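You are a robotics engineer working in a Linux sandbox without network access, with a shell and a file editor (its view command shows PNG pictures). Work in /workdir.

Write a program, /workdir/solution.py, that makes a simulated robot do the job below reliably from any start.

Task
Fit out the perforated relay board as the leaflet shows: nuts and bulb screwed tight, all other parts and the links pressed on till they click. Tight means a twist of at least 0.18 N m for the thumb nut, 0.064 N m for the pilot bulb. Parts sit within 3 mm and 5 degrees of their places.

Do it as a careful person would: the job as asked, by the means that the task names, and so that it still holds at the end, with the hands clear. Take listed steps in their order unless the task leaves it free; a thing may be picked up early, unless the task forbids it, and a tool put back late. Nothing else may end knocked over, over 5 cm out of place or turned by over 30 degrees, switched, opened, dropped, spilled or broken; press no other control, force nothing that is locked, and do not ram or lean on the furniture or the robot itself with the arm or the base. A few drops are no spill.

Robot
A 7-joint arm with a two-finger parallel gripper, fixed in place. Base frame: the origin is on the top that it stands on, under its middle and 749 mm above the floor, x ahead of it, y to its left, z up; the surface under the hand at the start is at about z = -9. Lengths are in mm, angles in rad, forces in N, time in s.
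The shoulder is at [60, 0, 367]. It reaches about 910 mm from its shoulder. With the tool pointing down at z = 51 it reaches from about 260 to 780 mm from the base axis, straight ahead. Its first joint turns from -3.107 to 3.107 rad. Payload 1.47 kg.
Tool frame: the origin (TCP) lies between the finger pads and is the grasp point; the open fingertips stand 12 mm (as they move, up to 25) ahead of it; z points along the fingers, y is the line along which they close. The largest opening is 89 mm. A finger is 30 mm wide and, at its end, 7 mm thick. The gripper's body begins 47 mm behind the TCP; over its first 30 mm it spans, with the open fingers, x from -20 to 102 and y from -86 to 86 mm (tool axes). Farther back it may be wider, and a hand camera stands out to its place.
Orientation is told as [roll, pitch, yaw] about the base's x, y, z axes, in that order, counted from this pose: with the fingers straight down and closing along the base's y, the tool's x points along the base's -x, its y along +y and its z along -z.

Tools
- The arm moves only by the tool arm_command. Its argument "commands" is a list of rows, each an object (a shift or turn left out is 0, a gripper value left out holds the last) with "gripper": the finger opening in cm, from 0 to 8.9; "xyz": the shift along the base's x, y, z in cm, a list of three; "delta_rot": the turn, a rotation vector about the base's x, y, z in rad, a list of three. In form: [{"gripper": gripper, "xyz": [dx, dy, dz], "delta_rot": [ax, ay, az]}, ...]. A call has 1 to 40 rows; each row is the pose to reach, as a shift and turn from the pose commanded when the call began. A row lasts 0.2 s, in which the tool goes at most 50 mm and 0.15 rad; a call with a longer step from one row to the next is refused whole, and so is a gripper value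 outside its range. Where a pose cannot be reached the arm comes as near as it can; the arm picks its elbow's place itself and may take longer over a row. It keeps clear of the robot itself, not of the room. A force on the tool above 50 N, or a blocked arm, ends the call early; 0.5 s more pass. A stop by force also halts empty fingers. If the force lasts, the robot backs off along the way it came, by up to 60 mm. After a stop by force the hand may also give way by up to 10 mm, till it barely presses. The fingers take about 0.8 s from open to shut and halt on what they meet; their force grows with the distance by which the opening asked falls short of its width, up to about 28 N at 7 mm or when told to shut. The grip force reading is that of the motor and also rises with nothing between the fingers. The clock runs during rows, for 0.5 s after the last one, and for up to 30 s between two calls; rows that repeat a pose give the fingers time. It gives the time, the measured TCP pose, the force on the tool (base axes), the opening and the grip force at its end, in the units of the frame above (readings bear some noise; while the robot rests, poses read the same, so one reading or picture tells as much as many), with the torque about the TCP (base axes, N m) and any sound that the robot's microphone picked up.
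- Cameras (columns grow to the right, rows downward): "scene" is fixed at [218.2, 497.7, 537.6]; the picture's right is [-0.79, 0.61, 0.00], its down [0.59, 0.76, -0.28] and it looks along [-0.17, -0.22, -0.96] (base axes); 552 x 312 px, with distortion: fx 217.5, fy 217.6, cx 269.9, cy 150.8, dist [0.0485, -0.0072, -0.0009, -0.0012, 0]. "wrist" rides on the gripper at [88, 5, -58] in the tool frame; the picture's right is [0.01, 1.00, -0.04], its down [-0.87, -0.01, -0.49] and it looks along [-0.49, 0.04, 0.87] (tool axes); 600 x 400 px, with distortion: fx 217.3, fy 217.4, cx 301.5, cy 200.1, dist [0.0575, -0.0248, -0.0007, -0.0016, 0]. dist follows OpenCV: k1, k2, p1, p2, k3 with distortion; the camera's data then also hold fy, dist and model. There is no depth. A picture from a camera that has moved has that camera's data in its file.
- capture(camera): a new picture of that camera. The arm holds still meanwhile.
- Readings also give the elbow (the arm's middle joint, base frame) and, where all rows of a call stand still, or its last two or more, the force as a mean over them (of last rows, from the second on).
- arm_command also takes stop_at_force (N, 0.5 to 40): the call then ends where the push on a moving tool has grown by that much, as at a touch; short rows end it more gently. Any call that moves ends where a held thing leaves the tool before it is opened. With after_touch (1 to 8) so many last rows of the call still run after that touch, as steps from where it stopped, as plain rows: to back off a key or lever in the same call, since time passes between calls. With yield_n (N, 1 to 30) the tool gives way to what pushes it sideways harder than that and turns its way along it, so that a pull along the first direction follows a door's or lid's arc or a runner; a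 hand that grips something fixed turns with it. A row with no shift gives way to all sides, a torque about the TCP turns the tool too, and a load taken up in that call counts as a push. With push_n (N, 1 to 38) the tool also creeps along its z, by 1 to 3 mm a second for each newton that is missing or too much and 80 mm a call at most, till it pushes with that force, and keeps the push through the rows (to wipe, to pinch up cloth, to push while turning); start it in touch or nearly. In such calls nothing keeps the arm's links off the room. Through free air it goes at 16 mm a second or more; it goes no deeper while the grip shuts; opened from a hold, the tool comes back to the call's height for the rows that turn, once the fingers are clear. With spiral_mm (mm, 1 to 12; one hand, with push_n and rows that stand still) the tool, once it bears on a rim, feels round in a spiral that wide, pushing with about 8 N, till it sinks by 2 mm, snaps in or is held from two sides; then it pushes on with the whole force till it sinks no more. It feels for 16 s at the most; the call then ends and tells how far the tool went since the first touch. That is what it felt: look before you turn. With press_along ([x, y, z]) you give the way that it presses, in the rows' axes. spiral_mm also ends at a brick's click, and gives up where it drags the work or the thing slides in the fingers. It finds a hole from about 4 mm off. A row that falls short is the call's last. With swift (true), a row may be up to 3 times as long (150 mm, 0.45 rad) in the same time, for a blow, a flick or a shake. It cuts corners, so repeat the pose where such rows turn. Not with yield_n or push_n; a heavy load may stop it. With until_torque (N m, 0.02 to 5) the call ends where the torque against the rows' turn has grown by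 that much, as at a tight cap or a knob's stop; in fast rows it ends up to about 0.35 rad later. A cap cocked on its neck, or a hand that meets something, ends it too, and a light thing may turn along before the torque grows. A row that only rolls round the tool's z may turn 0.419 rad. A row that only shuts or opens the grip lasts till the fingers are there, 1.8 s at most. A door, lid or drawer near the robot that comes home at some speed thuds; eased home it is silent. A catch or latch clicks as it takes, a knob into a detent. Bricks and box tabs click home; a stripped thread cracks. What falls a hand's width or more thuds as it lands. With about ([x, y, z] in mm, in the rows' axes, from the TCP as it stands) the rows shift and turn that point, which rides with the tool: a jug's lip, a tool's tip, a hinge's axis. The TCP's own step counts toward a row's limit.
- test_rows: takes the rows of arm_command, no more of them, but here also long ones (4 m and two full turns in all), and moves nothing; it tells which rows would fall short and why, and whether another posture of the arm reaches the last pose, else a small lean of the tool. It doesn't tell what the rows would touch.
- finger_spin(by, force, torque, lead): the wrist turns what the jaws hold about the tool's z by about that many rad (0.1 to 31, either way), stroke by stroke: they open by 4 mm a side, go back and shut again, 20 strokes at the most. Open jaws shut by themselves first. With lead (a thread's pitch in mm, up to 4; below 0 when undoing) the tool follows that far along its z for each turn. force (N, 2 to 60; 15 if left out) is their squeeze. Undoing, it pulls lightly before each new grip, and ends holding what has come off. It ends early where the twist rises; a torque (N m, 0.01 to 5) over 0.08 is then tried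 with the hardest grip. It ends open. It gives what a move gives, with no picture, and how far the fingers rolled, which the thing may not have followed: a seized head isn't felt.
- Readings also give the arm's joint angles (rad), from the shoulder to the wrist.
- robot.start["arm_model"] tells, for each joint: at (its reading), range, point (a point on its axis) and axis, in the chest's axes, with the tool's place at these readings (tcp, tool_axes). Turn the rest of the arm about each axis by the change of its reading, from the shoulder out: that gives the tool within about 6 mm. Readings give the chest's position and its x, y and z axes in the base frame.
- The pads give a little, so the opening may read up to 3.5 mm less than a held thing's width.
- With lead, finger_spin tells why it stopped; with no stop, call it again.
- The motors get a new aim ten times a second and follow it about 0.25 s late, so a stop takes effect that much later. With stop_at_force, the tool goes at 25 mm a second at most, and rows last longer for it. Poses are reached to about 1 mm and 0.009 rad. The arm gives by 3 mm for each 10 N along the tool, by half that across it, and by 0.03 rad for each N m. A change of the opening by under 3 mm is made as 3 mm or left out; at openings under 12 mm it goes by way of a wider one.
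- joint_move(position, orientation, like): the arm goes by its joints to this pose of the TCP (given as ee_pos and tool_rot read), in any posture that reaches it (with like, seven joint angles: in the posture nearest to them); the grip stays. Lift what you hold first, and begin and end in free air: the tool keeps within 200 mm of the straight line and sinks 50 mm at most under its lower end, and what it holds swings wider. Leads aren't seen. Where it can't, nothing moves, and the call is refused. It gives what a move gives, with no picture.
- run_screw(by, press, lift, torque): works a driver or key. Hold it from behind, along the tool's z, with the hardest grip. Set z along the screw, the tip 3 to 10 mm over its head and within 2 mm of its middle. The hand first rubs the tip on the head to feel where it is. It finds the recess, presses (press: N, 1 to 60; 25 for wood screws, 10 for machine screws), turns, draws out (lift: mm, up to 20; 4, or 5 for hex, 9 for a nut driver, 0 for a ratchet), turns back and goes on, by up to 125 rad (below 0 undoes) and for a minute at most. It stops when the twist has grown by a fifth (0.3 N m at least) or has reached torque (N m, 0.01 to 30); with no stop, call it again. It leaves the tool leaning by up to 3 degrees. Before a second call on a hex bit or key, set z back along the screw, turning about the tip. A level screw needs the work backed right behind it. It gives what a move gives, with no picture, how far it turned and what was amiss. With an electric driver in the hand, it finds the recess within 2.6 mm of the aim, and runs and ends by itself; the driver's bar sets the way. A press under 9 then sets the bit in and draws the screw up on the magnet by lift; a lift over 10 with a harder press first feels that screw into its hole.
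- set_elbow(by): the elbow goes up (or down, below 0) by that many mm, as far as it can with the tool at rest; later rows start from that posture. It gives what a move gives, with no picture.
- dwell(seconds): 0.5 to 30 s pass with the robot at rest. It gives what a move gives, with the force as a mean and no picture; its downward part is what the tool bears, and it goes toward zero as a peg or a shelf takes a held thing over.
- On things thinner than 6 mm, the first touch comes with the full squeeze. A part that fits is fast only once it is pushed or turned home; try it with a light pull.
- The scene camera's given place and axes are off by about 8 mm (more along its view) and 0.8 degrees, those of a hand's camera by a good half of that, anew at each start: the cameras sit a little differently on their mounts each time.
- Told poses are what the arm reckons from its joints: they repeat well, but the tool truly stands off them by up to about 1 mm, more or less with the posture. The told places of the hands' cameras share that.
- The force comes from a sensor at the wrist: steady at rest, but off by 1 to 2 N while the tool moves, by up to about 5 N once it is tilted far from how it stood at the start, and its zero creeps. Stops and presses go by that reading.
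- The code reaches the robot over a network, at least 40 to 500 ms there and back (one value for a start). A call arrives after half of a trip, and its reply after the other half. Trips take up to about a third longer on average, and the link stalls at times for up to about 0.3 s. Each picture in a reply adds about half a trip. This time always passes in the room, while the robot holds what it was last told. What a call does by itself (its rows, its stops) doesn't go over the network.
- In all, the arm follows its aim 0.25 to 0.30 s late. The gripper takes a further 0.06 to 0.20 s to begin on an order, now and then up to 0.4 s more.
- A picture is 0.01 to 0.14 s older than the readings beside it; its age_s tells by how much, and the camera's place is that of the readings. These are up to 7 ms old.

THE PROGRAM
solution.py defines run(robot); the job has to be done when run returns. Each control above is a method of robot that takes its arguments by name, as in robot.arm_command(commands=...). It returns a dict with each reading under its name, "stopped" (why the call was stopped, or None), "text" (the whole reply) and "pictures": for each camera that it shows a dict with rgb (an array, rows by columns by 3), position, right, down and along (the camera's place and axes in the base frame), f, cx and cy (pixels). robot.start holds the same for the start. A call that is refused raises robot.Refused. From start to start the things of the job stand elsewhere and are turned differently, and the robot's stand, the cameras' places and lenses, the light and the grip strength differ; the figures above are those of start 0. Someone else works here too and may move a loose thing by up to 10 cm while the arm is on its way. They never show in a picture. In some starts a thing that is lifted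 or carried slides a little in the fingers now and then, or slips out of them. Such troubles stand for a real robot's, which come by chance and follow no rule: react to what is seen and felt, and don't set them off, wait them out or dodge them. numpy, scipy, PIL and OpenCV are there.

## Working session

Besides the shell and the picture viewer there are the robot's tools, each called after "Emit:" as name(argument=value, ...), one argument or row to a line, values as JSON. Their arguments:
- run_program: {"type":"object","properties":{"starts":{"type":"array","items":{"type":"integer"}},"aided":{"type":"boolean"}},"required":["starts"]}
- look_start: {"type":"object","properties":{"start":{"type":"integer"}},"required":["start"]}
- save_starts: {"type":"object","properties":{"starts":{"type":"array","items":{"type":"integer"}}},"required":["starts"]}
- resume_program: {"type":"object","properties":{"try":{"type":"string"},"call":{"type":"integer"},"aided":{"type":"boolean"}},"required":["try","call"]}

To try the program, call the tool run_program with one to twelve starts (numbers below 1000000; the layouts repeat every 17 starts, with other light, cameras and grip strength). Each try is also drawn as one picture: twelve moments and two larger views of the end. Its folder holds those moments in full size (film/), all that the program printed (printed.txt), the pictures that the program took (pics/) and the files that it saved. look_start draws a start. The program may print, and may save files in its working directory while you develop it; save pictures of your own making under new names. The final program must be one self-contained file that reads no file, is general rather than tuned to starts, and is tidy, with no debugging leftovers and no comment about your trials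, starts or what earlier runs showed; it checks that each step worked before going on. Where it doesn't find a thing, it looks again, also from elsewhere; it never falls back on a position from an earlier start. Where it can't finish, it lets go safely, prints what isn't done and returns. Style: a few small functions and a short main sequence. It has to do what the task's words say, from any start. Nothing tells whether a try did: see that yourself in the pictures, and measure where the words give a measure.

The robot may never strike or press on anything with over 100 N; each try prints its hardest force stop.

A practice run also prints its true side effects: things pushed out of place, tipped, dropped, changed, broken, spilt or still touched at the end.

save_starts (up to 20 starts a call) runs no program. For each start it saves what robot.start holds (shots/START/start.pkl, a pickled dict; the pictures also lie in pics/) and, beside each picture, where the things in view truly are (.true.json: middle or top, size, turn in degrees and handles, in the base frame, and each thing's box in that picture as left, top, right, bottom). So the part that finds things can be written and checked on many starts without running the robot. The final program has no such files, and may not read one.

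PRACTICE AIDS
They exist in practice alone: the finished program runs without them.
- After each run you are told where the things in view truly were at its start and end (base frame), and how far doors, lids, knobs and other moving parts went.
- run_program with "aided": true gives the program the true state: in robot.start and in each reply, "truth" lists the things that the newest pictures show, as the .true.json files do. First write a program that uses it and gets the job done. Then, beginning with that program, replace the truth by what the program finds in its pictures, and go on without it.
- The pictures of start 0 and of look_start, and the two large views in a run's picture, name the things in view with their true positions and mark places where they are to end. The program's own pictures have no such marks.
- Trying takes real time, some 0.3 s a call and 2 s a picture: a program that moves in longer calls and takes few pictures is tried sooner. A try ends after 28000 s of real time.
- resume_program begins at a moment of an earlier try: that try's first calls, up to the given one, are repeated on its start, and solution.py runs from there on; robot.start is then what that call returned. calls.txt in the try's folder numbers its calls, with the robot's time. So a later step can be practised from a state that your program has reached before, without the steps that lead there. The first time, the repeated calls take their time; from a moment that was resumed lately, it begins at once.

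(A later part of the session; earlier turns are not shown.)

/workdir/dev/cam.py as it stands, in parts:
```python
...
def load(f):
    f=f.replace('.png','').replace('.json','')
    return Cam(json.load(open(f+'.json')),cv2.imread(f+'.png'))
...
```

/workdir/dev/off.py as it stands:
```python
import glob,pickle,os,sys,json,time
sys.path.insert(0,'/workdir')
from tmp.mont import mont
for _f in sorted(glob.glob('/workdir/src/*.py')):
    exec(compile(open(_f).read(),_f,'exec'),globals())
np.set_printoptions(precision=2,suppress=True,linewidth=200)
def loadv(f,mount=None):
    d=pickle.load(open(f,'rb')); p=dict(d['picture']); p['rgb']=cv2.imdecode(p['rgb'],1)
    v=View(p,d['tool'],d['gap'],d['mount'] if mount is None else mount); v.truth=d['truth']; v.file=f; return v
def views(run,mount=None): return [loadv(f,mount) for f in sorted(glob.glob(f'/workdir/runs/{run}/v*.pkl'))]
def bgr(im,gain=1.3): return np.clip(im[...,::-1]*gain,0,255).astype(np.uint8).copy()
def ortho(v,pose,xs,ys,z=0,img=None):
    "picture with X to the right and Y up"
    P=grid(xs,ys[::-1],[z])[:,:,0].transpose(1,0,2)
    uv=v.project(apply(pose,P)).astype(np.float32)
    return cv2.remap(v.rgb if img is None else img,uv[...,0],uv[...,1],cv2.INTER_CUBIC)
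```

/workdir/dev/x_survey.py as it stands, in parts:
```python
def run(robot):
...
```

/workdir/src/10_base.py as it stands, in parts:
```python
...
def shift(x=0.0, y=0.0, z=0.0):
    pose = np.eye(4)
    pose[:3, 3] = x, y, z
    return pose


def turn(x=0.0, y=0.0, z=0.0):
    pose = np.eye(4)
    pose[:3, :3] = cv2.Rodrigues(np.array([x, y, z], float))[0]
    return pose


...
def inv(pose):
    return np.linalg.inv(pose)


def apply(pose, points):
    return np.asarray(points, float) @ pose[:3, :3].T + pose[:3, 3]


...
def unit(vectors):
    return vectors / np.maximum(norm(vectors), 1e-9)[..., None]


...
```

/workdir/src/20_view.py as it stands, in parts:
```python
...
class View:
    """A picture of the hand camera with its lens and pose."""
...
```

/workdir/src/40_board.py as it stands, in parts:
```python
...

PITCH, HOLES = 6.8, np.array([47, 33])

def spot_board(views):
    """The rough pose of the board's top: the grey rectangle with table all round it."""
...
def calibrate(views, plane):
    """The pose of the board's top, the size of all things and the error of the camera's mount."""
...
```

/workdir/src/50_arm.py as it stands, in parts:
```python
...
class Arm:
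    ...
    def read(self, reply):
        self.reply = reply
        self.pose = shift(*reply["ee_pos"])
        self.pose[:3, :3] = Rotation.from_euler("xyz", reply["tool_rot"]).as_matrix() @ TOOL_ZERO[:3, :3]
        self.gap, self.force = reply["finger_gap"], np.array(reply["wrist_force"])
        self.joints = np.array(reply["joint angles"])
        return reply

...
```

Emit:
run_program(
  starts=[0,1,2,3,4,5,6,7,8,12],
  aided=true,
)

```text
start 0: the program ran to its end; ended at 70 s after 34 calls; force stops 0; side effects: none; picture: runs/011_start0/film.png
truly, at the start (base frame, mm): mounting rail middle [355.0, 71.0, 10.0], turned 31.0 degrees; thumb nut middle [190.0, -78.0, 1.0], turned -41.0 degrees; thumb nut middle [321.0, -63.0, 1.0], turned -89.0 degrees; grey overload relay middle [151.0, 584.0, 35.0], turned 131.0 degrees; red dial cover middle [259.0, 592.0, -3.0], turned -76.0 degrees; blue terminal link middle [-32.0, 507.0, 19.0], turned -59.0 degrees; red terminal link middle [8.0, 440.0, 19.0], turned -59.0 degrees; blue overload relay middle [207.0, 536.0, 35.0], turned 108.0 degrees; white dial cover middle [77.0, 656.0, -3.0], turned -45.0 degrees; yellow terminal link middle [-12.0, 474.0, 19.0], turned -59.0 degrees; green terminal link middle [29.0, 407.0, 19.0], turned -59.0 degrees; grey terminal block middle [353.0, 13.0, 14.0], turned -40.0 degrees; blue terminal block middle [426.0, -126.0, 14.0], turned -46.0 degrees; green terminal block middle [409.0, -53.0, 14.0], turned -56.0 degrees; safety breaker middle [106.0, 432.0, 9.0], turned -50.0 degrees; surface switch middle [67.0, 490.0, 3.0], turned -60.0 degrees
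truly, at the end (base frame, mm): mounting rail middle [355.0, 71.0, 10.0], turned 31.0 degrees; thumb nut middle [190.0, -78.0, 1.0], turned -41.0 degrees; thumb nut middle [321.0, -63.0, 1.0], turned -89.0 degrees; grey overload relay middle [151.0, 584.0, 35.0], turned 131.0 degrees; red dial cover middle [259.0, 592.0, -3.0], turned -76.0 degrees; blue terminal link middle [-32.0, 507.0, 19.0], turned -59.0 degrees; red terminal link middle [8.0, 440.0, 19.0], turned -59.0 degrees; blue overload relay middle [207.0, 536.0, 35.0], turned 108.0 degrees; white dial cover middle [77.0, 656.0, -3.0], turned -45.0 degrees; yellow terminal link middle [-12.0, 474.0, 19.0], turned -59.0 degrees; green terminal link middle [29.0, 407.0, 19.0], turned -59.0 degrees; grey terminal block middle [353.0, 13.0, 14.0], turned -40.0 degrees; blue terminal block middle [426.0, -126.0, 14.0], turned -46.0 degrees; green terminal block middle [409.0, -53.0, 14.0], turned -56.0 degrees; safety breaker middle [106.0, 432.0, 9.0], turned -50.0 degrees; surface switch middle [67.0, 490.0, 3.0], turned -60.0 degrees

start 1: the program ran to its end; ended at 56 s after 33 calls; force stops 0; side effects: none; picture: runs/011_start1/film.png
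truly, at the start (base frame, mm): mounting rail middle [484.0, 52.0, 14.0], turned 64.0 degrees; thumb nut middle [349.0, -111.0, 8.0], turned 5.0 degrees; thumb nut middle [495.0, -118.0, 8.0], turned -62.0 degrees; grey overload relay middle [199.0, 419.0, 43.0], turned -38.0 degrees; red dial cover middle [206.0, 506.0, 4.0], turned -70.0 degrees; blue overload relay middle [128.0, 486.0, 43.0], turned -50.0 degrees; green terminal link middle [61.0, 269.0, 27.0], turned -39.0 degrees; grey terminal block middle [540.0, 29.0, 22.0], turned -26.0 degrees; blue terminal block middle [578.0, 23.0, 22.0], turned -20.0 degrees; green terminal block middle [625.0, -93.0, 22.0], turned -21.0 degrees; safety breaker middle [148.0, 310.0, 17.0], turned -41.0 degrees; surface switch middle [72.0, 388.0, 10.0], turned -57.0 degrees; fuse base middle [21.0, 438.0, 9.0], turned -52.0 degrees; batten lampholder middle [622.0, 89.0, 15.0], turned -1.0 degrees; pilot bulb middle [683.0, 47.0, 34.0], turned -39.0 degrees; relay board leaflet middle [479.0, 417.0, 136.0], turned -40.0 degrees
truly, at the end (base frame, mm): mounting rail middle [484.0, 52.0, 14.0], turned 64.0 degrees; thumb nut middle [349.0, -111.0, 8.0], turned 5.0 degrees; thumb nut middle [495.0, -118.0, 8.0], turned -62.0 degrees; grey overload relay middle [199.0, 419.0, 43.0], turned -38.0 degrees; red dial cover middle [206.0, 506.0, 4.0], turned -70.0 degrees; blue overload relay middle [128.0, 486.0, 43.0], turned -50.0 degrees; grey terminal block middle [540.0, 29.0, 22.0], turned -26.0 degrees; blue terminal block middle [578.0, 23.0, 22.0], turned -20.0 degrees; green terminal block middle [625.0, -93.0, 22.0], turned -21.0 degrees; safety breaker middle [148.0, 310.0, 17.0], turned -41.0 degrees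; surface switch middle [72.0, 388.0, 10.0], turned -57.0 degrees; fuse base middle [21.0, 438.0, 9.0], turned -52.0 degrees; fuse carrier middle [647.0, 3.0, 23.0], turned -39.0 degrees; batten lampholder middle [622.0, 89.0, 15.0], turned -1.0 degrees; pilot bulb middle [683.0, 47.0, 34.0], turned -39.0 degrees

start 2: the program ran to its end; ended at 71 s after 35 calls; force stops 0; side effects: none; picture: runs/011_start2/film.png
truly, at the start (base frame, mm): mounting rail middle [345.0, -314.0, 10.0], turned -6.0 degrees; thumb nut middle [353.0, 254.0, 0.0], turned -70.0 degrees; grey overload relay middle [457.0, 219.0, 34.0], turned 89.0 degrees; red dial cover middle [377.0, 309.0, -4.0], turned -88.0 degrees; blue terminal link middle [214.0, 220.0, 19.0], turned -88.0 degrees; red terminal link middle [216.0, 181.0, 19.0], turned -88.0 degrees; blue overload relay middle [443.0, 131.0, 34.0], turned 99.0 degrees; yellow terminal link middle [213.0, 259.0, 19.0], turned -88.0 degrees; green terminal link middle [217.0, 142.0, 19.0], turned -88.0 degrees; grey terminal block middle [297.0, -388.0, 14.0], turned -55.0 degrees; blue terminal block middle [297.0, -510.0, 14.0], turned -48.0 degrees; safety breaker middle [434.0, -396.0, 9.0], turned 4.0 degrees; surface switch middle [290.0, 204.0, 2.0], turned -79.0 degrees; fuse base middle [274.0, 302.0, 1.0], turned -97.0 degrees; batten lampholder middle [330.0, 143.0, 7.0], turned -73.0 degrees; relay board leaflet middle [600.0, -66.0, 115.0], turned -90.0 degrees
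truly, at the end (base frame, mm): mounting rail middle [345.0, -314.0, 10.0], turned -6.0 degrees; thumb nut middle [198.0, -375.0, 0.0], turned -61.0 degrees; grey overload relay middle [457.0, 219.0, 34.0], turned 89.0 degrees; blue overload relay middle [443.0, 131.0, 34.0], turned 99.0 degrees; white dial cover middle [78.0, -405.0, -4.0], turned -126.0 degrees; green terminal link middle [217.0, 142.0, 19.0], turned -88.0 degrees; grey terminal block middle [297.0, -388.0, 14.0], turned -55.0 degrees; blue terminal block middle [297.0, -510.0, 14.0], turned -48.0 degrees; green terminal block middle [339.0, -418.0, 14.0], turned -79.0 degrees; safety breaker middle [434.0, -396.0, 9.0], turned 4.0 degrees; surface switch middle [290.0, 204.0, 2.0], turned -79.0 degrees; fuse base middle [274.0, 302.0, 1.0], turned -97.0 degrees; fuse carrier middle [393.0, -479.0, 15.0], turned -88.0 degrees; batten lampholder middle [330.0, 143.0, 7.0], turned -73.0 degrees; pilot bulb middle [449.0, -478.0, 26.0], turned -88.0 degrees

start 3: the program ran to its end; ended at 59 s after 35 calls; force stops 0; side effects: none; picture: runs/011_start3/film.png
truly, at the start (base frame, mm): mounting rail middle [330.0, 91.0, 7.0], turned 36.0 degrees; thumb nut middle [273.0, -41.0, 1.0], turned -22.0 degrees; thumb nut middle [310.0, -85.0, 1.0], turned -73.0 degrees; grey overload relay middle [221.0, 589.0, 34.0], turned -66.0 degrees; red dial cover middle [129.0, 688.0, -3.0], turned -31.0 degrees; blue overload relay middle [221.0, 487.0, 34.0], turned -43.0 degrees; grey terminal block middle [364.0, 47.0, 14.0], turned -42.0 degrees; blue terminal block middle [435.0, -79.0, 14.0], turned 124.0 degrees; green terminal block middle [414.0, -34.0, 14.0], turned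 94.0 degrees; safety breaker middle [128.0, 419.0, 9.0], turned -66.0 degrees; surface switch middle [70.0, 478.0, 3.0], turned -72.0 degrees; fuse base middle [21.0, 609.0, 2.0], turned -40.0 degrees; fuse carrier middle [486.0, -38.0, 15.0], turned -60.0 degrees; batten lampholder middle [455.0, 74.0, 8.0], turned -83.0 degrees; pilot bulb middle [532.0, -11.0, 25.0], turned -60.0 degrees; relay board leaflet middle [484.0, 408.0, 131.0], turned -61.0 degrees
truly, at the end (base frame, mm): mounting rail middle [330.0, 91.0, 7.0], turned 36.0 degrees; thumb nut middle [273.0, -41.0, 1.0], turned -22.0 degrees; thumb nut middle [310.0, -85.0, 1.0], turned -73.0 degrees; grey overload relay middle [221.0, 589.0, 34.0], turned -66.0 degrees; red dial cover middle [129.0, 688.0, -3.0], turned -31.0 degrees; blue terminal link middle [-23.0, 524.0, 19.0], turned -60.0 degrees; red terminal link middle [15.0, 459.0, 19.0], turned -60.0 degrees; blue overload relay middle [221.0, 487.0, 34.0], turned -43.0 degrees; white dial cover middle [24.0, 520.0, -3.0], turned -53.0 degrees; yellow terminal link middle [-4.0, 492.0, 19.0], turned -60.0 degrees; green terminal link middle [34.0, 427.0, 19.0], turned -60.0 degrees; grey terminal block middle [364.0, 47.0, 14.0], turned -42.0 degrees; blue terminal block middle [435.0, -79.0, 14.0], turned 124.0 degrees; green terminal block middle [414.0, -34.0, 14.0], turned 94.0 degrees; safety breaker middle [128.0, 419.0, 9.0], turned -66.0 degrees; surface switch middle [70.0, 478.0, 3.0], turned -72.0 degrees

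start 4: the program ran to its end; ended at 69 s after 35 calls; force stops 0; side effects: none; picture: runs/011_start4/film.png
truly, at the start (base frame, mm): mounting rail middle [375.0, -249.0, 17.0], turned 10.0 degrees; thumb nut middle [189.0, -226.0, 7.0], turned -76.0 degrees; thumb nut middle [154.0, -341.0, 7.0], turned -135.0 degrees; grey overload relay middle [353.0, 180.0, 41.0], turned -85.0 degrees; blue overload relay middle [387.0, 284.0, 41.0], turned -101.0 degrees; white dial cover middle [332.0, 389.0, 3.0], turned -93.0 degrees; grey terminal block middle [342.0, -370.0, 20.0], turned 99.0 degrees; blue terminal block middle [330.0, -331.0, 20.0], turned 111.0 degrees; green terminal block middle [423.0, -448.0, 20.0], turned -118.0 degrees; safety breaker middle [253.0, 176.0, 15.0], turned -73.0 degrees; surface switch middle [439.0, -319.0, 9.0], turned -2.0 degrees; fuse base middle [190.0, 356.0, 8.0], turned -104.0 degrees; fuse carrier middle [456.0, -407.0, 21.0], turned -80.0 degrees; batten lampholder middle [262.0, 270.0, 14.0], turned -83.0 degrees; pilot bulb middle [510.0, -398.0, 32.0], turned -80.0 degrees; relay board leaflet middle [592.0, 65.0, 135.0], turned -81.0 degrees
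truly, at the end (base frame, mm): mounting rail middle [375.0, -249.0, 17.0], turned 10.0 degrees; thumb nut middle [189.0, -226.0, 7.0], turned -76.0 degrees; thumb nut middle [154.0, -341.0, 7.0], turned -135.0 degrees; grey overload relay middle [353.0, 180.0, 41.0], turned -85.0 degrees; blue overload relay middle [387.0, 284.0, 41.0], turned -101.0 degrees; grey terminal block middle [342.0, -370.0, 20.0], turned 99.0 degrees; blue terminal block middle [330.0, -331.0, 20.0], turned 111.0 degrees; green terminal block middle [423.0, -448.0, 20.0], turned -118.0 degrees; safety breaker middle [253.0, 176.0, 15.0], turned -73.0 degrees; surface switch middle [439.0, -319.0, 9.0], turned -2.0 degrees; fuse base middle [190.0, 356.0, 8.0], turned -104.0 degrees; fuse carrier middle [456.0, -407.0, 21.0], turned -80.0 degrees; batten lampholder middle [262.0, 270.0, 14.0], turned -83.0 degrees; pilot bulb middle [510.0, -398.0, 32.0], turned -80.0 degrees

start 5: the program ran to its end; ended at 72 s after 33 calls; force stops 0; side effects: none; picture: runs/011_start5/film.png
truly, at the start (base frame, mm): mounting rail middle [289.0, -512.0, 10.0], turned -3.0 degrees; thumb nut middle [91.0, -573.0, 0.0], turned -106.0 degrees; thumb nut middle [104.0, -639.0, 0.0], turned -81.0 degrees; grey overload relay middle [412.0, 17.0, 36.0], turned -62.0 degrees; red dial cover middle [393.0, 115.0, -3.0], turned -94.0 degrees; blue terminal link middle [212.0, 28.0, 20.0], turned -93.0 degrees; red terminal link middle [210.0, -13.0, 20.0], turned -93.0 degrees; blue overload relay middle [422.0, -73.0, 36.0], turned -83.0 degrees; white dial cover middle [486.0, 84.0, -3.0], turned -102.0 degrees; yellow terminal link middle [214.0, 68.0, 20.0], turned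 -93.0 degrees; green terminal link middle [208.0, -53.0, 20.0], turned -93.0 degrees; grey terminal block middle [276.0, -639.0, 15.0], turned 93.0 degrees; blue terminal block middle [159.0, -690.0, 15.0], turned 77.0 degrees; green terminal block middle [239.0, -594.0, 15.0], turned -78.0 degrees; safety breaker middle [354.0, -617.0, 10.0], turned 162.0 degrees; surface switch middle [291.0, 5.0, 3.0], turned -119.0 degrees
truly, at the end (base frame, mm): mounting rail middle [289.0, -512.0, 10.0], turned -3.0 degrees; thumb nut middle [91.0, -573.0, 0.0], turned -106.0 degrees; thumb nut middle [104.0, -639.0, 0.0], turned -81.0 degrees; grey overload relay middle [412.0, 17.0, 36.0], turned -62.0 degrees; red dial cover middle [393.0, 115.0, -3.0], turned -94.0 degrees; blue terminal link middle [212.0, 28.0, 20.0], turned -93.0 degrees; red terminal link middle [210.0, -13.0, 20.0], turned -93.0 degrees; blue overload relay middle [422.0, -73.0, 36.0], turned -83.0 degrees; white dial cover middle [486.0, 84.0, -3.0], turned -102.0 degrees; yellow terminal link middle [214.0, 68.0, 20.0], turned -93.0 degrees; green terminal link middle [208.0, -53.0, 20.0], turned -93.0 degrees; grey terminal block middle [276.0, -639.0, 15.0], turned 93.0 degrees; blue terminal block middle [159.0, -690.0, 15.0], turned 77.0 degrees; green terminal block middle [239.0, -594.0, 15.0], turned -78.0 degrees; safety breaker middle [354.0, -617.0, 10.0], turned 162.0 degrees; surface switch middle [291.0, 5.0, 3.0], turned -119.0 degrees

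start 6: the program ran to its end; ended at 68 s after 33 calls; force stops 0; side effects: none; picture: runs/011_start6/film.png
truly, at the start (base frame, mm): mounting rail middle [283.0, -459.0, 14.0], turned -19.0 degrees; thumb nut middle [88.0, -408.0, 4.0], turned -118.0 degrees; thumb nut middle [134.0, -573.0, 4.0], turned -100.0 degrees; grey overload relay middle [444.0, 42.0, 37.0], turned 98.0 degrees; red dial cover middle [359.0, 142.0, 1.0], turned -117.0 degrees; blue terminal link middle [238.0, 125.0, 22.0], turned -97.0 degrees; red terminal link middle [230.0, 51.0, 22.0], turned -97.0 degrees; blue overload relay middle [420.0, -54.0, 37.0], turned 107.0 degrees; white dial cover middle [489.0, 105.0, 1.0], turned -116.0 degrees; yellow terminal link middle [234.0, 88.0, 22.0], turned -97.0 degrees; green terminal link middle [225.0, 15.0, 22.0], turned -97.0 degrees; grey terminal block middle [99.0, -496.0, 17.0], turned -101.0 degrees; blue terminal block middle [254.0, -518.0, 17.0], turned -133.0 degrees; green terminal block middle [187.0, -658.0, 17.0], turned -142.0 degrees; safety breaker middle [287.0, -31.0, 12.0], turned -86.0 degrees; surface switch middle [354.0, 66.0, 6.0], turned -103.0 degrees
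truly, at the end (base frame, mm): mounting rail middle [283.0, -459.0, 14.0], turned -19.0 degrees; thumb nut middle [88.0, -408.0, 4.0], turned -118.0 degrees; thumb nut middle [134.0, -573.0, 4.0], turned -100.0 degrees; grey overload relay middle [444.0, 42.0, 37.0], turned 98.0 degrees; red dial cover middle [359.0, 142.0, 1.0], turned -117.0 degrees; blue overload relay middle [420.0, -54.0, 37.0], turned 107.0 degrees; white dial cover middle [489.0, 105.0, 1.0], turned -116.0 degrees; grey terminal block middle [99.0, -496.0, 17.0], turned -101.0 degrees; blue terminal block middle [254.0, -518.0, 17.0], turned -133.0 degrees; green terminal block middle [187.0, -658.0, 17.0], turned -142.0 degrees; safety breaker middle [287.0, -31.0, 12.0], turned -86.0 degrees; surface switch middle [354.0, 66.0, 6.0], turned -103.0 degrees; fuse base middle [193.0, -582.0, 5.0], turned 172.0 degrees; fuse carrier middle [308.0, -629.0, 18.0], turned -97.0 degrees; batten lampholder middle [314.0, 147.0, 11.0], turned -103.0 degrees; pilot bulb middle [360.0, -636.0, 28.0], turned -97.0 degrees

start 7: the program ran to its end; ended at 70 s after 35 calls; force stops 0; side effects: none; picture: runs/011_start7/film.png
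truly, at the start (base frame, mm): mounting rail middle [142.0, -378.0, 14.0], turned -39.0 degrees; thumb nut middle [-1.0, -411.0, 4.0], turned -149.0 degrees; grey overload relay middle [491.0, -34.0, 38.0], turned 48.0 degrees; red dial cover middle [552.0, 31.0, 1.0], turned -101.0 degrees; blue terminal link middle [417.0, 134.0, 23.0], turned -129.0 degrees; red terminal link middle [369.0, 75.0, 23.0], turned -129.0 degrees; blue overload relay middle [463.0, -106.0, 38.0], turned 51.0 degrees; white dial cover middle [522.0, 143.0, 1.0], turned -174.0 degrees; yellow terminal link middle [393.0, 105.0, 23.0], turned -129.0 degrees; green terminal link middle [346.0, 46.0, 23.0], turned -129.0 degrees; grey terminal block middle [93.0, -402.0, 18.0], turned -148.0 degrees; blue terminal block middle [65.0, -453.0, 18.0], turned -105.0 degrees; safety breaker middle [408.0, 21.0, 13.0], turned -105.0 degrees; surface switch middle [348.0, -15.0, 6.0], turned -120.0 degrees; fuse base middle [473.0, 75.0, 6.0], turned -131.0 degrees; fuse carrier middle [77.0, -544.0, 19.0], turned -129.0 degrees
truly, at the end (base frame, mm): mounting rail middle [142.0, -378.0, 14.0], turned -39.0 degrees; thumb nut middle [3.0, -172.0, 4.0], turned 173.0 degrees; thumb nut middle [-1.0, -411.0, 4.0], turned -149.0 degrees; grey overload relay middle [491.0, -34.0, 38.0], turned 48.0 degrees; red dial cover middle [552.0, 31.0, 1.0], turned -101.0 degrees; blue terminal link middle [417.0, 134.0, 23.0], turned -129.0 degrees; red terminal link middle [369.0, 75.0, 23.0], turned -129.0 degrees; blue overload relay middle [463.0, -106.0, 38.0], turned 51.0 degrees; white dial cover middle [522.0, 143.0, 1.0], turned -174.0 degrees; yellow terminal link middle [393.0, 105.0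, 23.0], turned -129.0 degrees; green terminal link middle [346.0, 46.0, 23.0], turned -129.0 degrees; grey terminal block middle [93.0, -402.0, 18.0], turned -148.0 degrees; blue terminal block middle [65.0, -453.0, 18.0], turned -105.0 degrees; green terminal block middle [-85.0, -463.0, 18.0], turned -110.0 degrees; safety breaker middle [408.0, 21.0, 13.0], turned -105.0 degrees; surface switch middle [348.0, -15.0, 6.0], turned -120.0 degrees

start 8: the program ran to its end; ended at 59 s after 35 calls; force stops 0; side effects: none; picture: runs/011_start8/film.png
truly, at the start (base frame, mm): mounting rail middle [407.0, -326.0, 11.0], turned 25.0 degrees; grey overload relay middle [398.0, 207.0, 36.0], turned 118.0 degrees; red dial cover middle [214.0, 250.0, -2.0], turned -69.0 degrees; blue terminal link middle [186.0, 217.0, 20.0], turned -76.0 degrees; blue overload relay middle [420.0, 136.0, 36.0], turned 103.0 degrees; white dial cover middle [500.0, 268.0, -2.0], turned -76.0 degrees; yellow terminal link middle [196.0, 180.0, 20.0], turned -76.0 degrees; grey terminal block middle [464.0, -364.0, 15.0], turned -81.0 degrees; blue terminal block middle [437.0, -439.0, 15.0], turned 94.0 degrees; green terminal block middle [393.0, -404.0, 15.0], turned 94.0 degrees; safety breaker middle [308.0, 118.0, 10.0], turned -68.0 degrees; surface switch middle [305.0, 243.0, 4.0], turned -103.0 degrees; fuse base middle [256.0, 314.0, 3.0], turned -58.0 degrees; fuse carrier middle [523.0, -463.0, 16.0], turned -76.0 degrees; batten lampholder middle [559.0, -354.0, 9.0], turned -69.0 degrees; pilot bulb middle [576.0, -450.0, 27.0], turned -76.0 degrees
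truly, at the end (base frame, mm): mounting rail middle [407.0, -326.0, 11.0], turned 25.0 degrees; thumb nut middle [201.0, -380.0, 2.0], turned -93.0 degrees; thumb nut middle [286.0, -467.0, 2.0], turned -58.0 degrees; grey overload relay middle [398.0, 207.0, 36.0], turned 118.0 degrees; red dial cover middle [214.0, 250.0, -2.0], turned -69.0 degrees; blue terminal link middle [186.0, 217.0, 20.0], turned -76.0 degrees; blue overload relay middle [420.0, 136.0, 36.0], turned 103.0 degrees; white dial cover middle [500.0, 268.0, -2.0], turned -76.0 degrees; yellow terminal link middle [196.0, 180.0, 20.0], turned -76.0 degrees; grey terminal block middle [464.0, -364.0, 15.0], turned -81.0 degrees; blue terminal block middle [437.0, -439.0, 15.0], turned 94.0 degrees; green terminal block middle [393.0, -404.0, 15.0], turned 94.0 degrees; safety breaker middle [308.0, 118.0, 10.0], turned -68.0 degrees; surface switch middle [305.0, 243.0, 4.0], turned -103.0 degrees; fuse base middle [256.0, 314.0, 3.0], turned -58.0 degrees; fuse carrier middle [523.0, -463.0, 16.0], turned -76.0 degrees

start 12: the program ran to its end; ended at 55 s after 34 calls; force stops 0; side effects: none; picture: runs/011_start12/film.png
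truly, at the start (base frame, mm): mounting rail middle [227.0, -287.0, 15.0], turned -30.0 degrees; thumb nut middle [61.0, -267.0, 6.0], turned -139.0 degrees; grey overload relay middle [490.0, 60.0, 38.0], turned -126.0 degrees; red dial cover middle [591.0, 221.0, 2.0], turned -147.0 degrees; blue terminal link middle [423.0, 258.0, 23.0], turned -120.0 degrees; red terminal link middle [386.0, 194.0, 23.0], turned -120.0 degrees; blue overload relay middle [578.0, 144.0, 38.0], turned -137.0 degrees; yellow terminal link middle [405.0, 226.0, 23.0], turned -120.0 degrees; green terminal link middle [367.0, 162.0, 23.0], turned -120.0 degrees; grey terminal block middle [194.0, -325.0, 19.0], turned -146.0 degrees; blue terminal block middle [138.0, -357.0, 19.0], turned -91.0 degrees; green terminal block middle [55.0, -385.0, 19.0], turned -97.0 degrees; safety breaker middle [459.0, 201.0, 14.0], turned 142.0 degrees; surface switch middle [292.0, -419.0, 8.0], turned 147.0 degrees; fuse base middle [494.0, 277.0, 7.0], turned -132.0 degrees; fuse carrier middle [188.0, -462.0, 20.0], turned -120.0 degrees
truly, at the end (base frame, mm): mounting rail middle [227.0, -287.0, 15.0], turned -30.0 degrees; thumb nut middle [61.0, -267.0, 6.0], turned -139.0 degrees; thumb nut middle [93.0, -331.0, 6.0], turned -115.0 degrees; grey overload relay middle [490.0, 60.0, 38.0], turned -126.0 degrees; blue overload relay middle [578.0, 144.0, 38.0], turned -137.0 degrees; white dial cover middle [663.0, 155.0, 2.0], turned -84.0 degrees; grey terminal block middle [194.0, -325.0, 19.0], turned -146.0 degrees; blue terminal block middle [138.0, -357.0, 19.0], turned -91.0 degrees; green terminal block middle [55.0, -385.0, 19.0], turned -97.0 degrees; safety breaker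 middle [459.0, 201.0, 14.0], turned 142.0 degrees; surface switch middle [292.0, -419.0, 8.0], turned 147.0 degrees; fuse base middle [494.0, 277.0, 7.0], turned -132.0 degrees; fuse carrier middle [188.0, -462.0, 20.0], turned -120.0 degrees; batten lampholder middle [395.0, 95.0, 12.0], turned -125.0 degrees; pilot bulb middle [233.0, -488.0, 30.0], turned -120.0 degrees
```

```bash
cd /workdir; cat > tmp/t1.py <<'E'
exec(open('/workdir/dev/off.py').read())
for r in sorted(glob.glob('runs/01[12]_*/cal.pkl')):
  r=r.split('/')[1]
  V=views(r,np.eye(4)); t=time.time()
  B=spot_board(V[:3]); B2,s,M=calibrate(V[3:8],B); f=calibrate.fit
  T=pickle.load(open(f'runs/{r}/truth.pkl','rb'))
  k=np.array([1,1,1,1e3,1e3,1e3]*2+[1e3])
  print(r,'s %.3f rail/s %.1f top %.1f'%(s,T['mounting rail']['size'][0]/s,(B2[2,3]-T['safety breaker']['foot_top_z'][0])/s),(f.x*k).round(1)[:12],abs(f.fun[8:]).max().round(1),len(T))
print(' sd',np.sqrt(np.diag(inv(f.jac.T@f.jac)))*k)
E
python3 tmp/t1.py
```

```text
011_start0 s 0.971 rail/s 319.2 top 17.5 [-3.7  7.3  1.7  1.6 -1.4 -4.2  4.  -4.5  3.   0.7  0.8 17.1] 1.0 16
011_start1 s 0.990 rail/s 319.2 top 17.1 [  4.3  -3.   -2.    2.3   4.9  -0.9   8.5  -0.3   9.9   1.2  -0.5 -19.1] 1.0 21
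011_start12 s 0.913 rail/s 318.7 top 17.4 [ 0.6 -4.8  9.8 -1.8  2.1  1.9  0.5  2.   7.9  0.7  0.7 -9.9] 1.0 21
011_start2 s 0.963 rail/s 318.9 top 16.7 [ 2.1 -0.9 -4.5 -3.5 -1.   2.8  8.7  0.8  2.1  1.6  0.9 41.1] 1.0 21
011_start3 s 0.929 rail/s 319.8 top 17.4 [ -1.1  -2.1   1.1  -1.7   0.8  -5.7 -46.    1.    3.2  -1.3  -0.8 -34.1] 0.8 21
011_start4 s 0.943 rail/s 319.1 top 17.2 [-2.3  0.9  2.6 -6.8  2.2  3.2  4.9 -3.2  9.2  1.5 -0.5  3.5] 0.8 21
011_start5 s 1.000 rail/s 318.1 top 17.7 [ -1.4   0.5   2.1   3.8   2.9   1.    8.3  -0.6   3.7  -0.    0.1 -12.3] 1.3 16
011_start6 s 0.916 rail/s 318.7 top 17.5 [-3.1  4.8  5.3  5.1  1.  -3.1  2.4 -4.1  6.1  0.4 -0.  40.3] 1.3 20
011_start7 s 0.938 rail/s 318.7 top 18.2 [ 1.3 -2.4 -1.9  7.7  1.9 -8.3  2.3  7.2  7.   0.1 -0.9 -2.6] 0.7 18
011_start8 s 0.954 rail/s 318.8 top 16.5 [ 2.9 -1.7 -2.5  0.2  0.5 -5.   1.7  0.5  3.8  1.4 -1.3 -6.5] 1.0 20
 sd [0.21 0.3  0.65 0.7  1.02 2.15 0.15 0.15 0.54 0.67 0.68 2.3  2.5 ]
```

```bash
cd /workdir; sed -i 's/PITCH, HOLES = 6.8,/PITCH, HOLES = 6.4,/' src/40_board.py
cat >> dev/off.py <<'E'
def cal(run):
    B,s,M=pickle.load(open(f'/workdir/runs/{run}/cal.pkl','rb'))
    return B,(s*6.8/6.4 if run[:3]=='011' else s),M
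def truth(run): return pickle.load(open(f'/workdir/runs/{run}/truth.pkl','rb'))
def tpose(t): return shift(*t['centre'][:2],t['foot_top_z'][0])@turn(z=np.radians(t['yaw']))
def views005():
    M=cal('011_start12')[2]; v0=views('011_start12')[0]; cam=inv(v0.tool)@v0.told; out=[]
    for f in sorted(glob.glob('/workdir/runs/005_start12/pics/*wrist.png'))[1:]:
        p=json.load(open(f[:-3]+'json')); p['rgb']=cv2.imread(f)[...,::-1]; v=View(p,None,88.9,M); v.tool=v.told@inv(cam); out.append(v)
    return out
def ray(v,uv):
    K=np.array([[v.focal[0],0,v.centre[0]],[0,v.focal[1],v.centre[1]],[0,0,1]])
    n=cv2.undistortPoints(np.array(uv,float).reshape(1,1,2),K,v.dist).ravel()
    return unit(v.pose[:3,:3]@[*n,1])
def tri(vs,uvs):
    A=np.zeros((3,3));b=np.zeros(3)
    for c,u in zip(vs,uvs):
        d=ray(c,u);M=np.eye(3)-np.outer(d,d);A+=M;b+=M@c.pose[:3,3]
    return np.linalg.solve(A,b)
E
cat > tmp/t1.py <<'E'
exec(open('/workdir/dev/off.py').read())
V=views005(); B,s,M=cal('011_start12'); T=truth('011_start12')
def px(x,y,base):
    k=int(y//440)*4+int(x//480); return V[base+k],(599-(180+(x%480-.5)/2),399-(110+(y%440-.5)/2))
def P(name,base,*pairs):
    F=inv(tpose(T[name])); o=[]
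    for p in pairs:
        if len(p)==5: a=[px(*p[1:3],base),px(*p[3:5],base)]; X=tri(*zip(*a))
        else:
            v,u=px(*p[1:3],base); d=ray(v,u); X=v.pose[:3,3]+d*(T[name]['foot_top_z'][0]+p[3]*s-v.pose[2,3])/d[2]
        o.append('%s%s'%(p[0],(apply(F,X)/s).round(1).tolist()))
    print(name,(np.array(T[name]['size'])/s).round(1),' '.join(o))
P('grey overload relay',13,('u',145,145,630,154),('u',177,174,657,173),('u',210,203,687,194),('u',243,233,721,217),('l',121,216,593,289),('l',159,252,629,321),('l',197,288,670,359),('dial',201,96,683,116),('red',242,139,719,147),('grn',273,184,750,178),('br',369,137,835,147),('bl',224,18,703,82),('fr',248,271,723,247),('fl',106,146,594,156),('lfr',201,318,671,389),('lfl',94,217,563,287),('win',303,150,772,156),('pin',291,34,66),('pin',329,64,66),('strip',206,40,85),('term',133,112,81))
P('fuse base',13,('t',1087,558,1574,573),('t',1252,509,1725,548),('t',1292,606,1762,602),('t',1121,663,1602,635),('h',1149,562,1632,571),('h',1224,606,1704,598),('s',1094,624,1576,636),('b',1071,583,1554,612),('b',1100,676,1579,671))
P('safety breaker',13,('s',152,963,641,1008),('s',208,934,693,992),('s',305,1108,787,1104),('s',246,1139,726,1130),('r',177,993,663,1012),('r',247,1006,725,1016),('l',189,1071,669,1080),('l',298,1049,776,1066),('c',116,951,609,1004),('c',234,1184,712,1166),('c',347,1121,831,1120))
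P('red terminal link',13,('s',1351,1304,10),('s',1351,1304,14),('c',1396,1296,10),('c',1330,1318,10),('top',1225,1095,1712,1068),('foot',1724,1172,10),('e',1531,972,10))
P('batten lampholder',25,('s',138,158,621,201),('s',220,254,700,277),('s',315,168,793,207),('o',226,148,706,152),('rim',177,148,32),('in',194,148,32),('c',115,160,598,208),('cone',158,175,9))
P('surface switch',25,('s',1118,177,1603,180),('g',1146,135,1631,143),('g',1161,186,1645,171),('g',1273,141,1748,143),('g',1253,92,1729,118),('c',1069,132,1560,157),('c',1118,256,1594,243))
P('fuse carrier',25,('l',254,661,734,687),('l',313,698,800,716),('c',221,649,701,679),('c',274,612,753,651),('c',345,709,837,729),('c',292,750,783,768),('s',325,747,821,801),('rk',276,800,770,843),('rk',388,715,889,772),('rk',76,520,570,613))
P('pilot bulb',25,('c',165,513,654,562))
P('blue terminal block',25,('s',1292,555,1761,571),('s',1377,595,1845,594),('l',1331,542,1793,562),('l',1340,610,1815,603),('c',1279,517,1748,553),('c',1414,579,1878,588),('sh',1218,586,1701,612),('sh',1391,658,1876,655),('ft',1848,738,0),('ft',1830,729,0))
P('thumb nut 1',25,('c',166,1025,650,1062))
P('thumb nut 0',25,('c',166,1025,650,1062))
P('mounting rail',25,('h',1143,888,1632,977),('o',1181,997,1661,1015),('o',1220,1121,1700,1097),('o',1263,1257,1757,1216),('e',1570,943,7.5),('e',1668,930,7.5),('i',1583,946,7.5),('k',253,1523,732,1508),('k',1147,1397,1632,1433),('h',1251,1586,1734,1588),('e',1352,1608,1843,1588),('e',1224,1682,1712,1668))
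v=V[12]
for z,L in ((0,[(282,252),(925,254),(958,750),(247,746)]),(0,[(330,372),(874,377),(349,586),(345,658),(502,587),(499,660),(665,587),(666,660),(837,587),(841,660)])):
  o=[]
  for x,y in L:
    d=ray(v,(599-(x-.5)/2,399-(y-.5)/2)); X=v.pose[:3,3]+d*(B[2,3]+z-v.pose[2,3])/d[2]; o.append((apply(inv(B),X)/s).round(1)[:2].tolist())
  print(o)
S={}
for r in sorted(glob.glob('runs/011_*/cal.pkl')):
    r=r.split('/')[1]; B,s,M=cal(r); T=truth(r); z=T['safety breaker']['foot_top_z'][0]
    for n,t in T.items(): S.setdefault(n,[]).append(np.r_[t['size'],t['foot_top_z'][0]-z]/s)
for n in S: print(n,np.mean(S[n],0).round(1).tolist(),end='; ')
E
python3 tmp/t1.py
```

```text
grey overload relay [45.4 76.3 84.5] u[-15.2, -12.5, 81.1] u[-4.9, -12.5, 81.0] u[5.3, -12.2, 80.6] u[15.7, -12.0, 80.2] l[-15.8, -31.5, 40.9] l[0.5, -31.5, 42.1] l[16.3, -31.3, 41.8] dial[-12.7, 4.5, 85.0] red[0.8, 3.9, 82.4] grn[13.3, 1.0, 81.6] br[22.3, 24.5, 81.9] bl[-23.0, 23.4, 81.7] fr[22.1, -17.9, 80.3] fl[-21.9, -18.9, 80.5] lfr[22.8, -36.8, 43.6] lfl[-21.4, -37.3, 42.6] win[12.7, 11.5, 81.6] pin[-11.6, 38.0, 66.0] pin[1.8, 38.5, 66.0] strip[-21.4, 15.2, 85.0] term[-23.1, -8.8, 81.0]
fuse base [25.8 55.7 20.6] t[-14.0, -20.3, 20.0] t[-12.7, 21.3, 19.4] t[12.3, 21.0, 20.6] t[12.4, -19.5, 22.2] h[-7.7, -6.6, 22.0] h[7.7, 6.8, 22.0] s[-0.1, -24.1, 11.1] b[-12.6, -27.3, 9.2] b[12.7, -26.0, 12.6]
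safety breaker [33. 66. 35.] s[7.9, -25.6, 26.7] s[-8.5, -25.5, 26.7] s[-8.1, 24.6, 26.5] s[8.1, 24.2, 26.0] r[6.2, -13.6, 33.0] r[-6.6, -2.6, 34.5] l[12.5, 3.0, 25.2] l[-14.2, 11.1, 24.6] c[14.8, -33.5, 25.2] c[15.8, 31.8, 27.0] c[-15.7, 32.1, 24.3]
red terminal link [19.6  4.1 36.1] s[60.4, -0.5, 10.0] s[58.8, -0.9, 14.0] c[64.9, 10.5, 10.0] c[60.3, -7.0, 10.0] top[-0.5, -1.1, 38.6] foot[9.0, -1.2, 10.0] e[-100.0, -10.1, 10.0]
batten lampholder [46.4 46.4 32. ] s[-17.0, -16.7, 11.8] s[16.9, -16.9, 11.9] s[16.7, 17.2, 12.5] o[-0.1, 0.2, 31.5] rim[-7.5, -8.4, 32.0] in[-4.9, -5.5, 32.0] c[-21.6, -21.9, 8.9] cone[-10.5, -15.7, 9.0]
surface switch [35.  51.5 21.6] s[-0.4, -17.6, 17.6] g[-6.4, -7.8, 21.8] g[6.3, -8.9, 23.4] g[6.4, 18.6, 23.3] g[-6.3, 19.6, 21.8] c[-16.1, -25.0, 14.8] c[16.6, -24.7, 15.8]
fuse carrier [19.6 36.1 24.7] l[-3.8, 8.5, 23.5] l[3.3, -9.4, 24.8] c[-9.1, 16.7, 22.6] c[9.5, 16.3, 22.5] c[8.9, -17.2, 23.5] c[-9.7, -17.3, 23.6] s[-0.7, -24.5, 8.4] rk[-21.3, -26.6, 16.1] rk[21.2, -28.8, 6.4] rk[-21.9, 81.2, 5.7]
pilot bulb [27.8 27.8 59.8] c[-0.3, 0.8, 43.4]
blue terminal block [15.5 48.4 44.3] s[0.2, 10.6, 45.1] s[0.3, -10.7, 45.4] l[6.7, 4.0, 45.8] l[-6.6, -4.8, 45.6] c[7.8, 17.0, 43.6] c[8.2, -17.3, 43.7] sh[-11.6, 22.5, 35.4] sh[-9.6, -21.5, 38.4] ft[-5.8, -23.5, 0.0] ft[-5.1, -18.2, 0.0]
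thumb nut 1 [24.7 24.7 17.5] c[-0.4, -0.1, 18.1]
thumb nut 0 [24.7 24.7 17.5] c[18.0, 71.2, 18.1]
mounting rail [300.   35.   13.4] h[134.9, -1.1, 1.9] o[100.5, -0.8, 12.7] o[70.3, -0.6, 12.8] o[40.2, -0.4, 13.1] e[151.9, 15.2, 7.5] e[150.4, -18.5, 7.5] i[148.8, 11.4, 7.5] k[-13.8, -0.3, 12.5] k[-83.6, 0.0, 12.2] h[-134.7, 0.1, 1.6] e[-149.6, -16.7, 8.3] e[-150.0, 16.7, 5.4]
[[-162.0, 116.0], [163.1, 116.4], [161.6, -115.9], [-159.9, -117.5]]
[[-133.6, 54.6], [134.0, 53.8], [-117.6, -46.9], [-117.3, -78.7], [-45.7, -46.9], [-46.2, -79.1], [30.8, -46.2], [30.7, -78.3], [110.7, -45.2], [110.7, -77.3]]
mounting rail [300.2, 35.0, 13.5, 9.4]; thumb nut 0 [25.0, 25.0, 18.0, 0.0]; thumb nut 1 [25.0, 25.0, 18.0, 0.0]; grey overload relay [45.6, 76.1, 85.1, 0.0]; red dial cover [16.1, 15.6, 11.1, 0.0]; blue terminal link [14.4, 4.0, 36.9, 9.1]; red terminal link [19.8, 4.0, 36.6, 9.1]; blue overload relay [45.6, 76.1, 85.1, 0.0]; white dial cover [16.1, 15.6, 11.1, 0.0]; yellow terminal link [14.4, 4.0, 36.9, 9.1]; green terminal link [19.8, 4.0, 36.6, 9.1]; grey terminal block [15.0, 48.2, 44.5, 0.0]; blue terminal block [15.0, 48.2, 44.5, 0.0]; green terminal block [15.0, 48.2, 44.5, 0.0]; safety breaker [33.0, 66.1, 35.0, 0.0]; surface switch [35.0, 52.0, 22.0, 0.0]; fuse base [25.9, 55.9, 21.0, 0.0]; batten lampholder [46.3, 46.3, 32.0, 0.0]; pilot bulb [28.1, 28.1, 59.8, 4.1]; relay board leaflet [428.5, 196.4, 270.6, 0.0]; fuse carrier [19.8, 36.0, 24.9, 11.1]; 
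```

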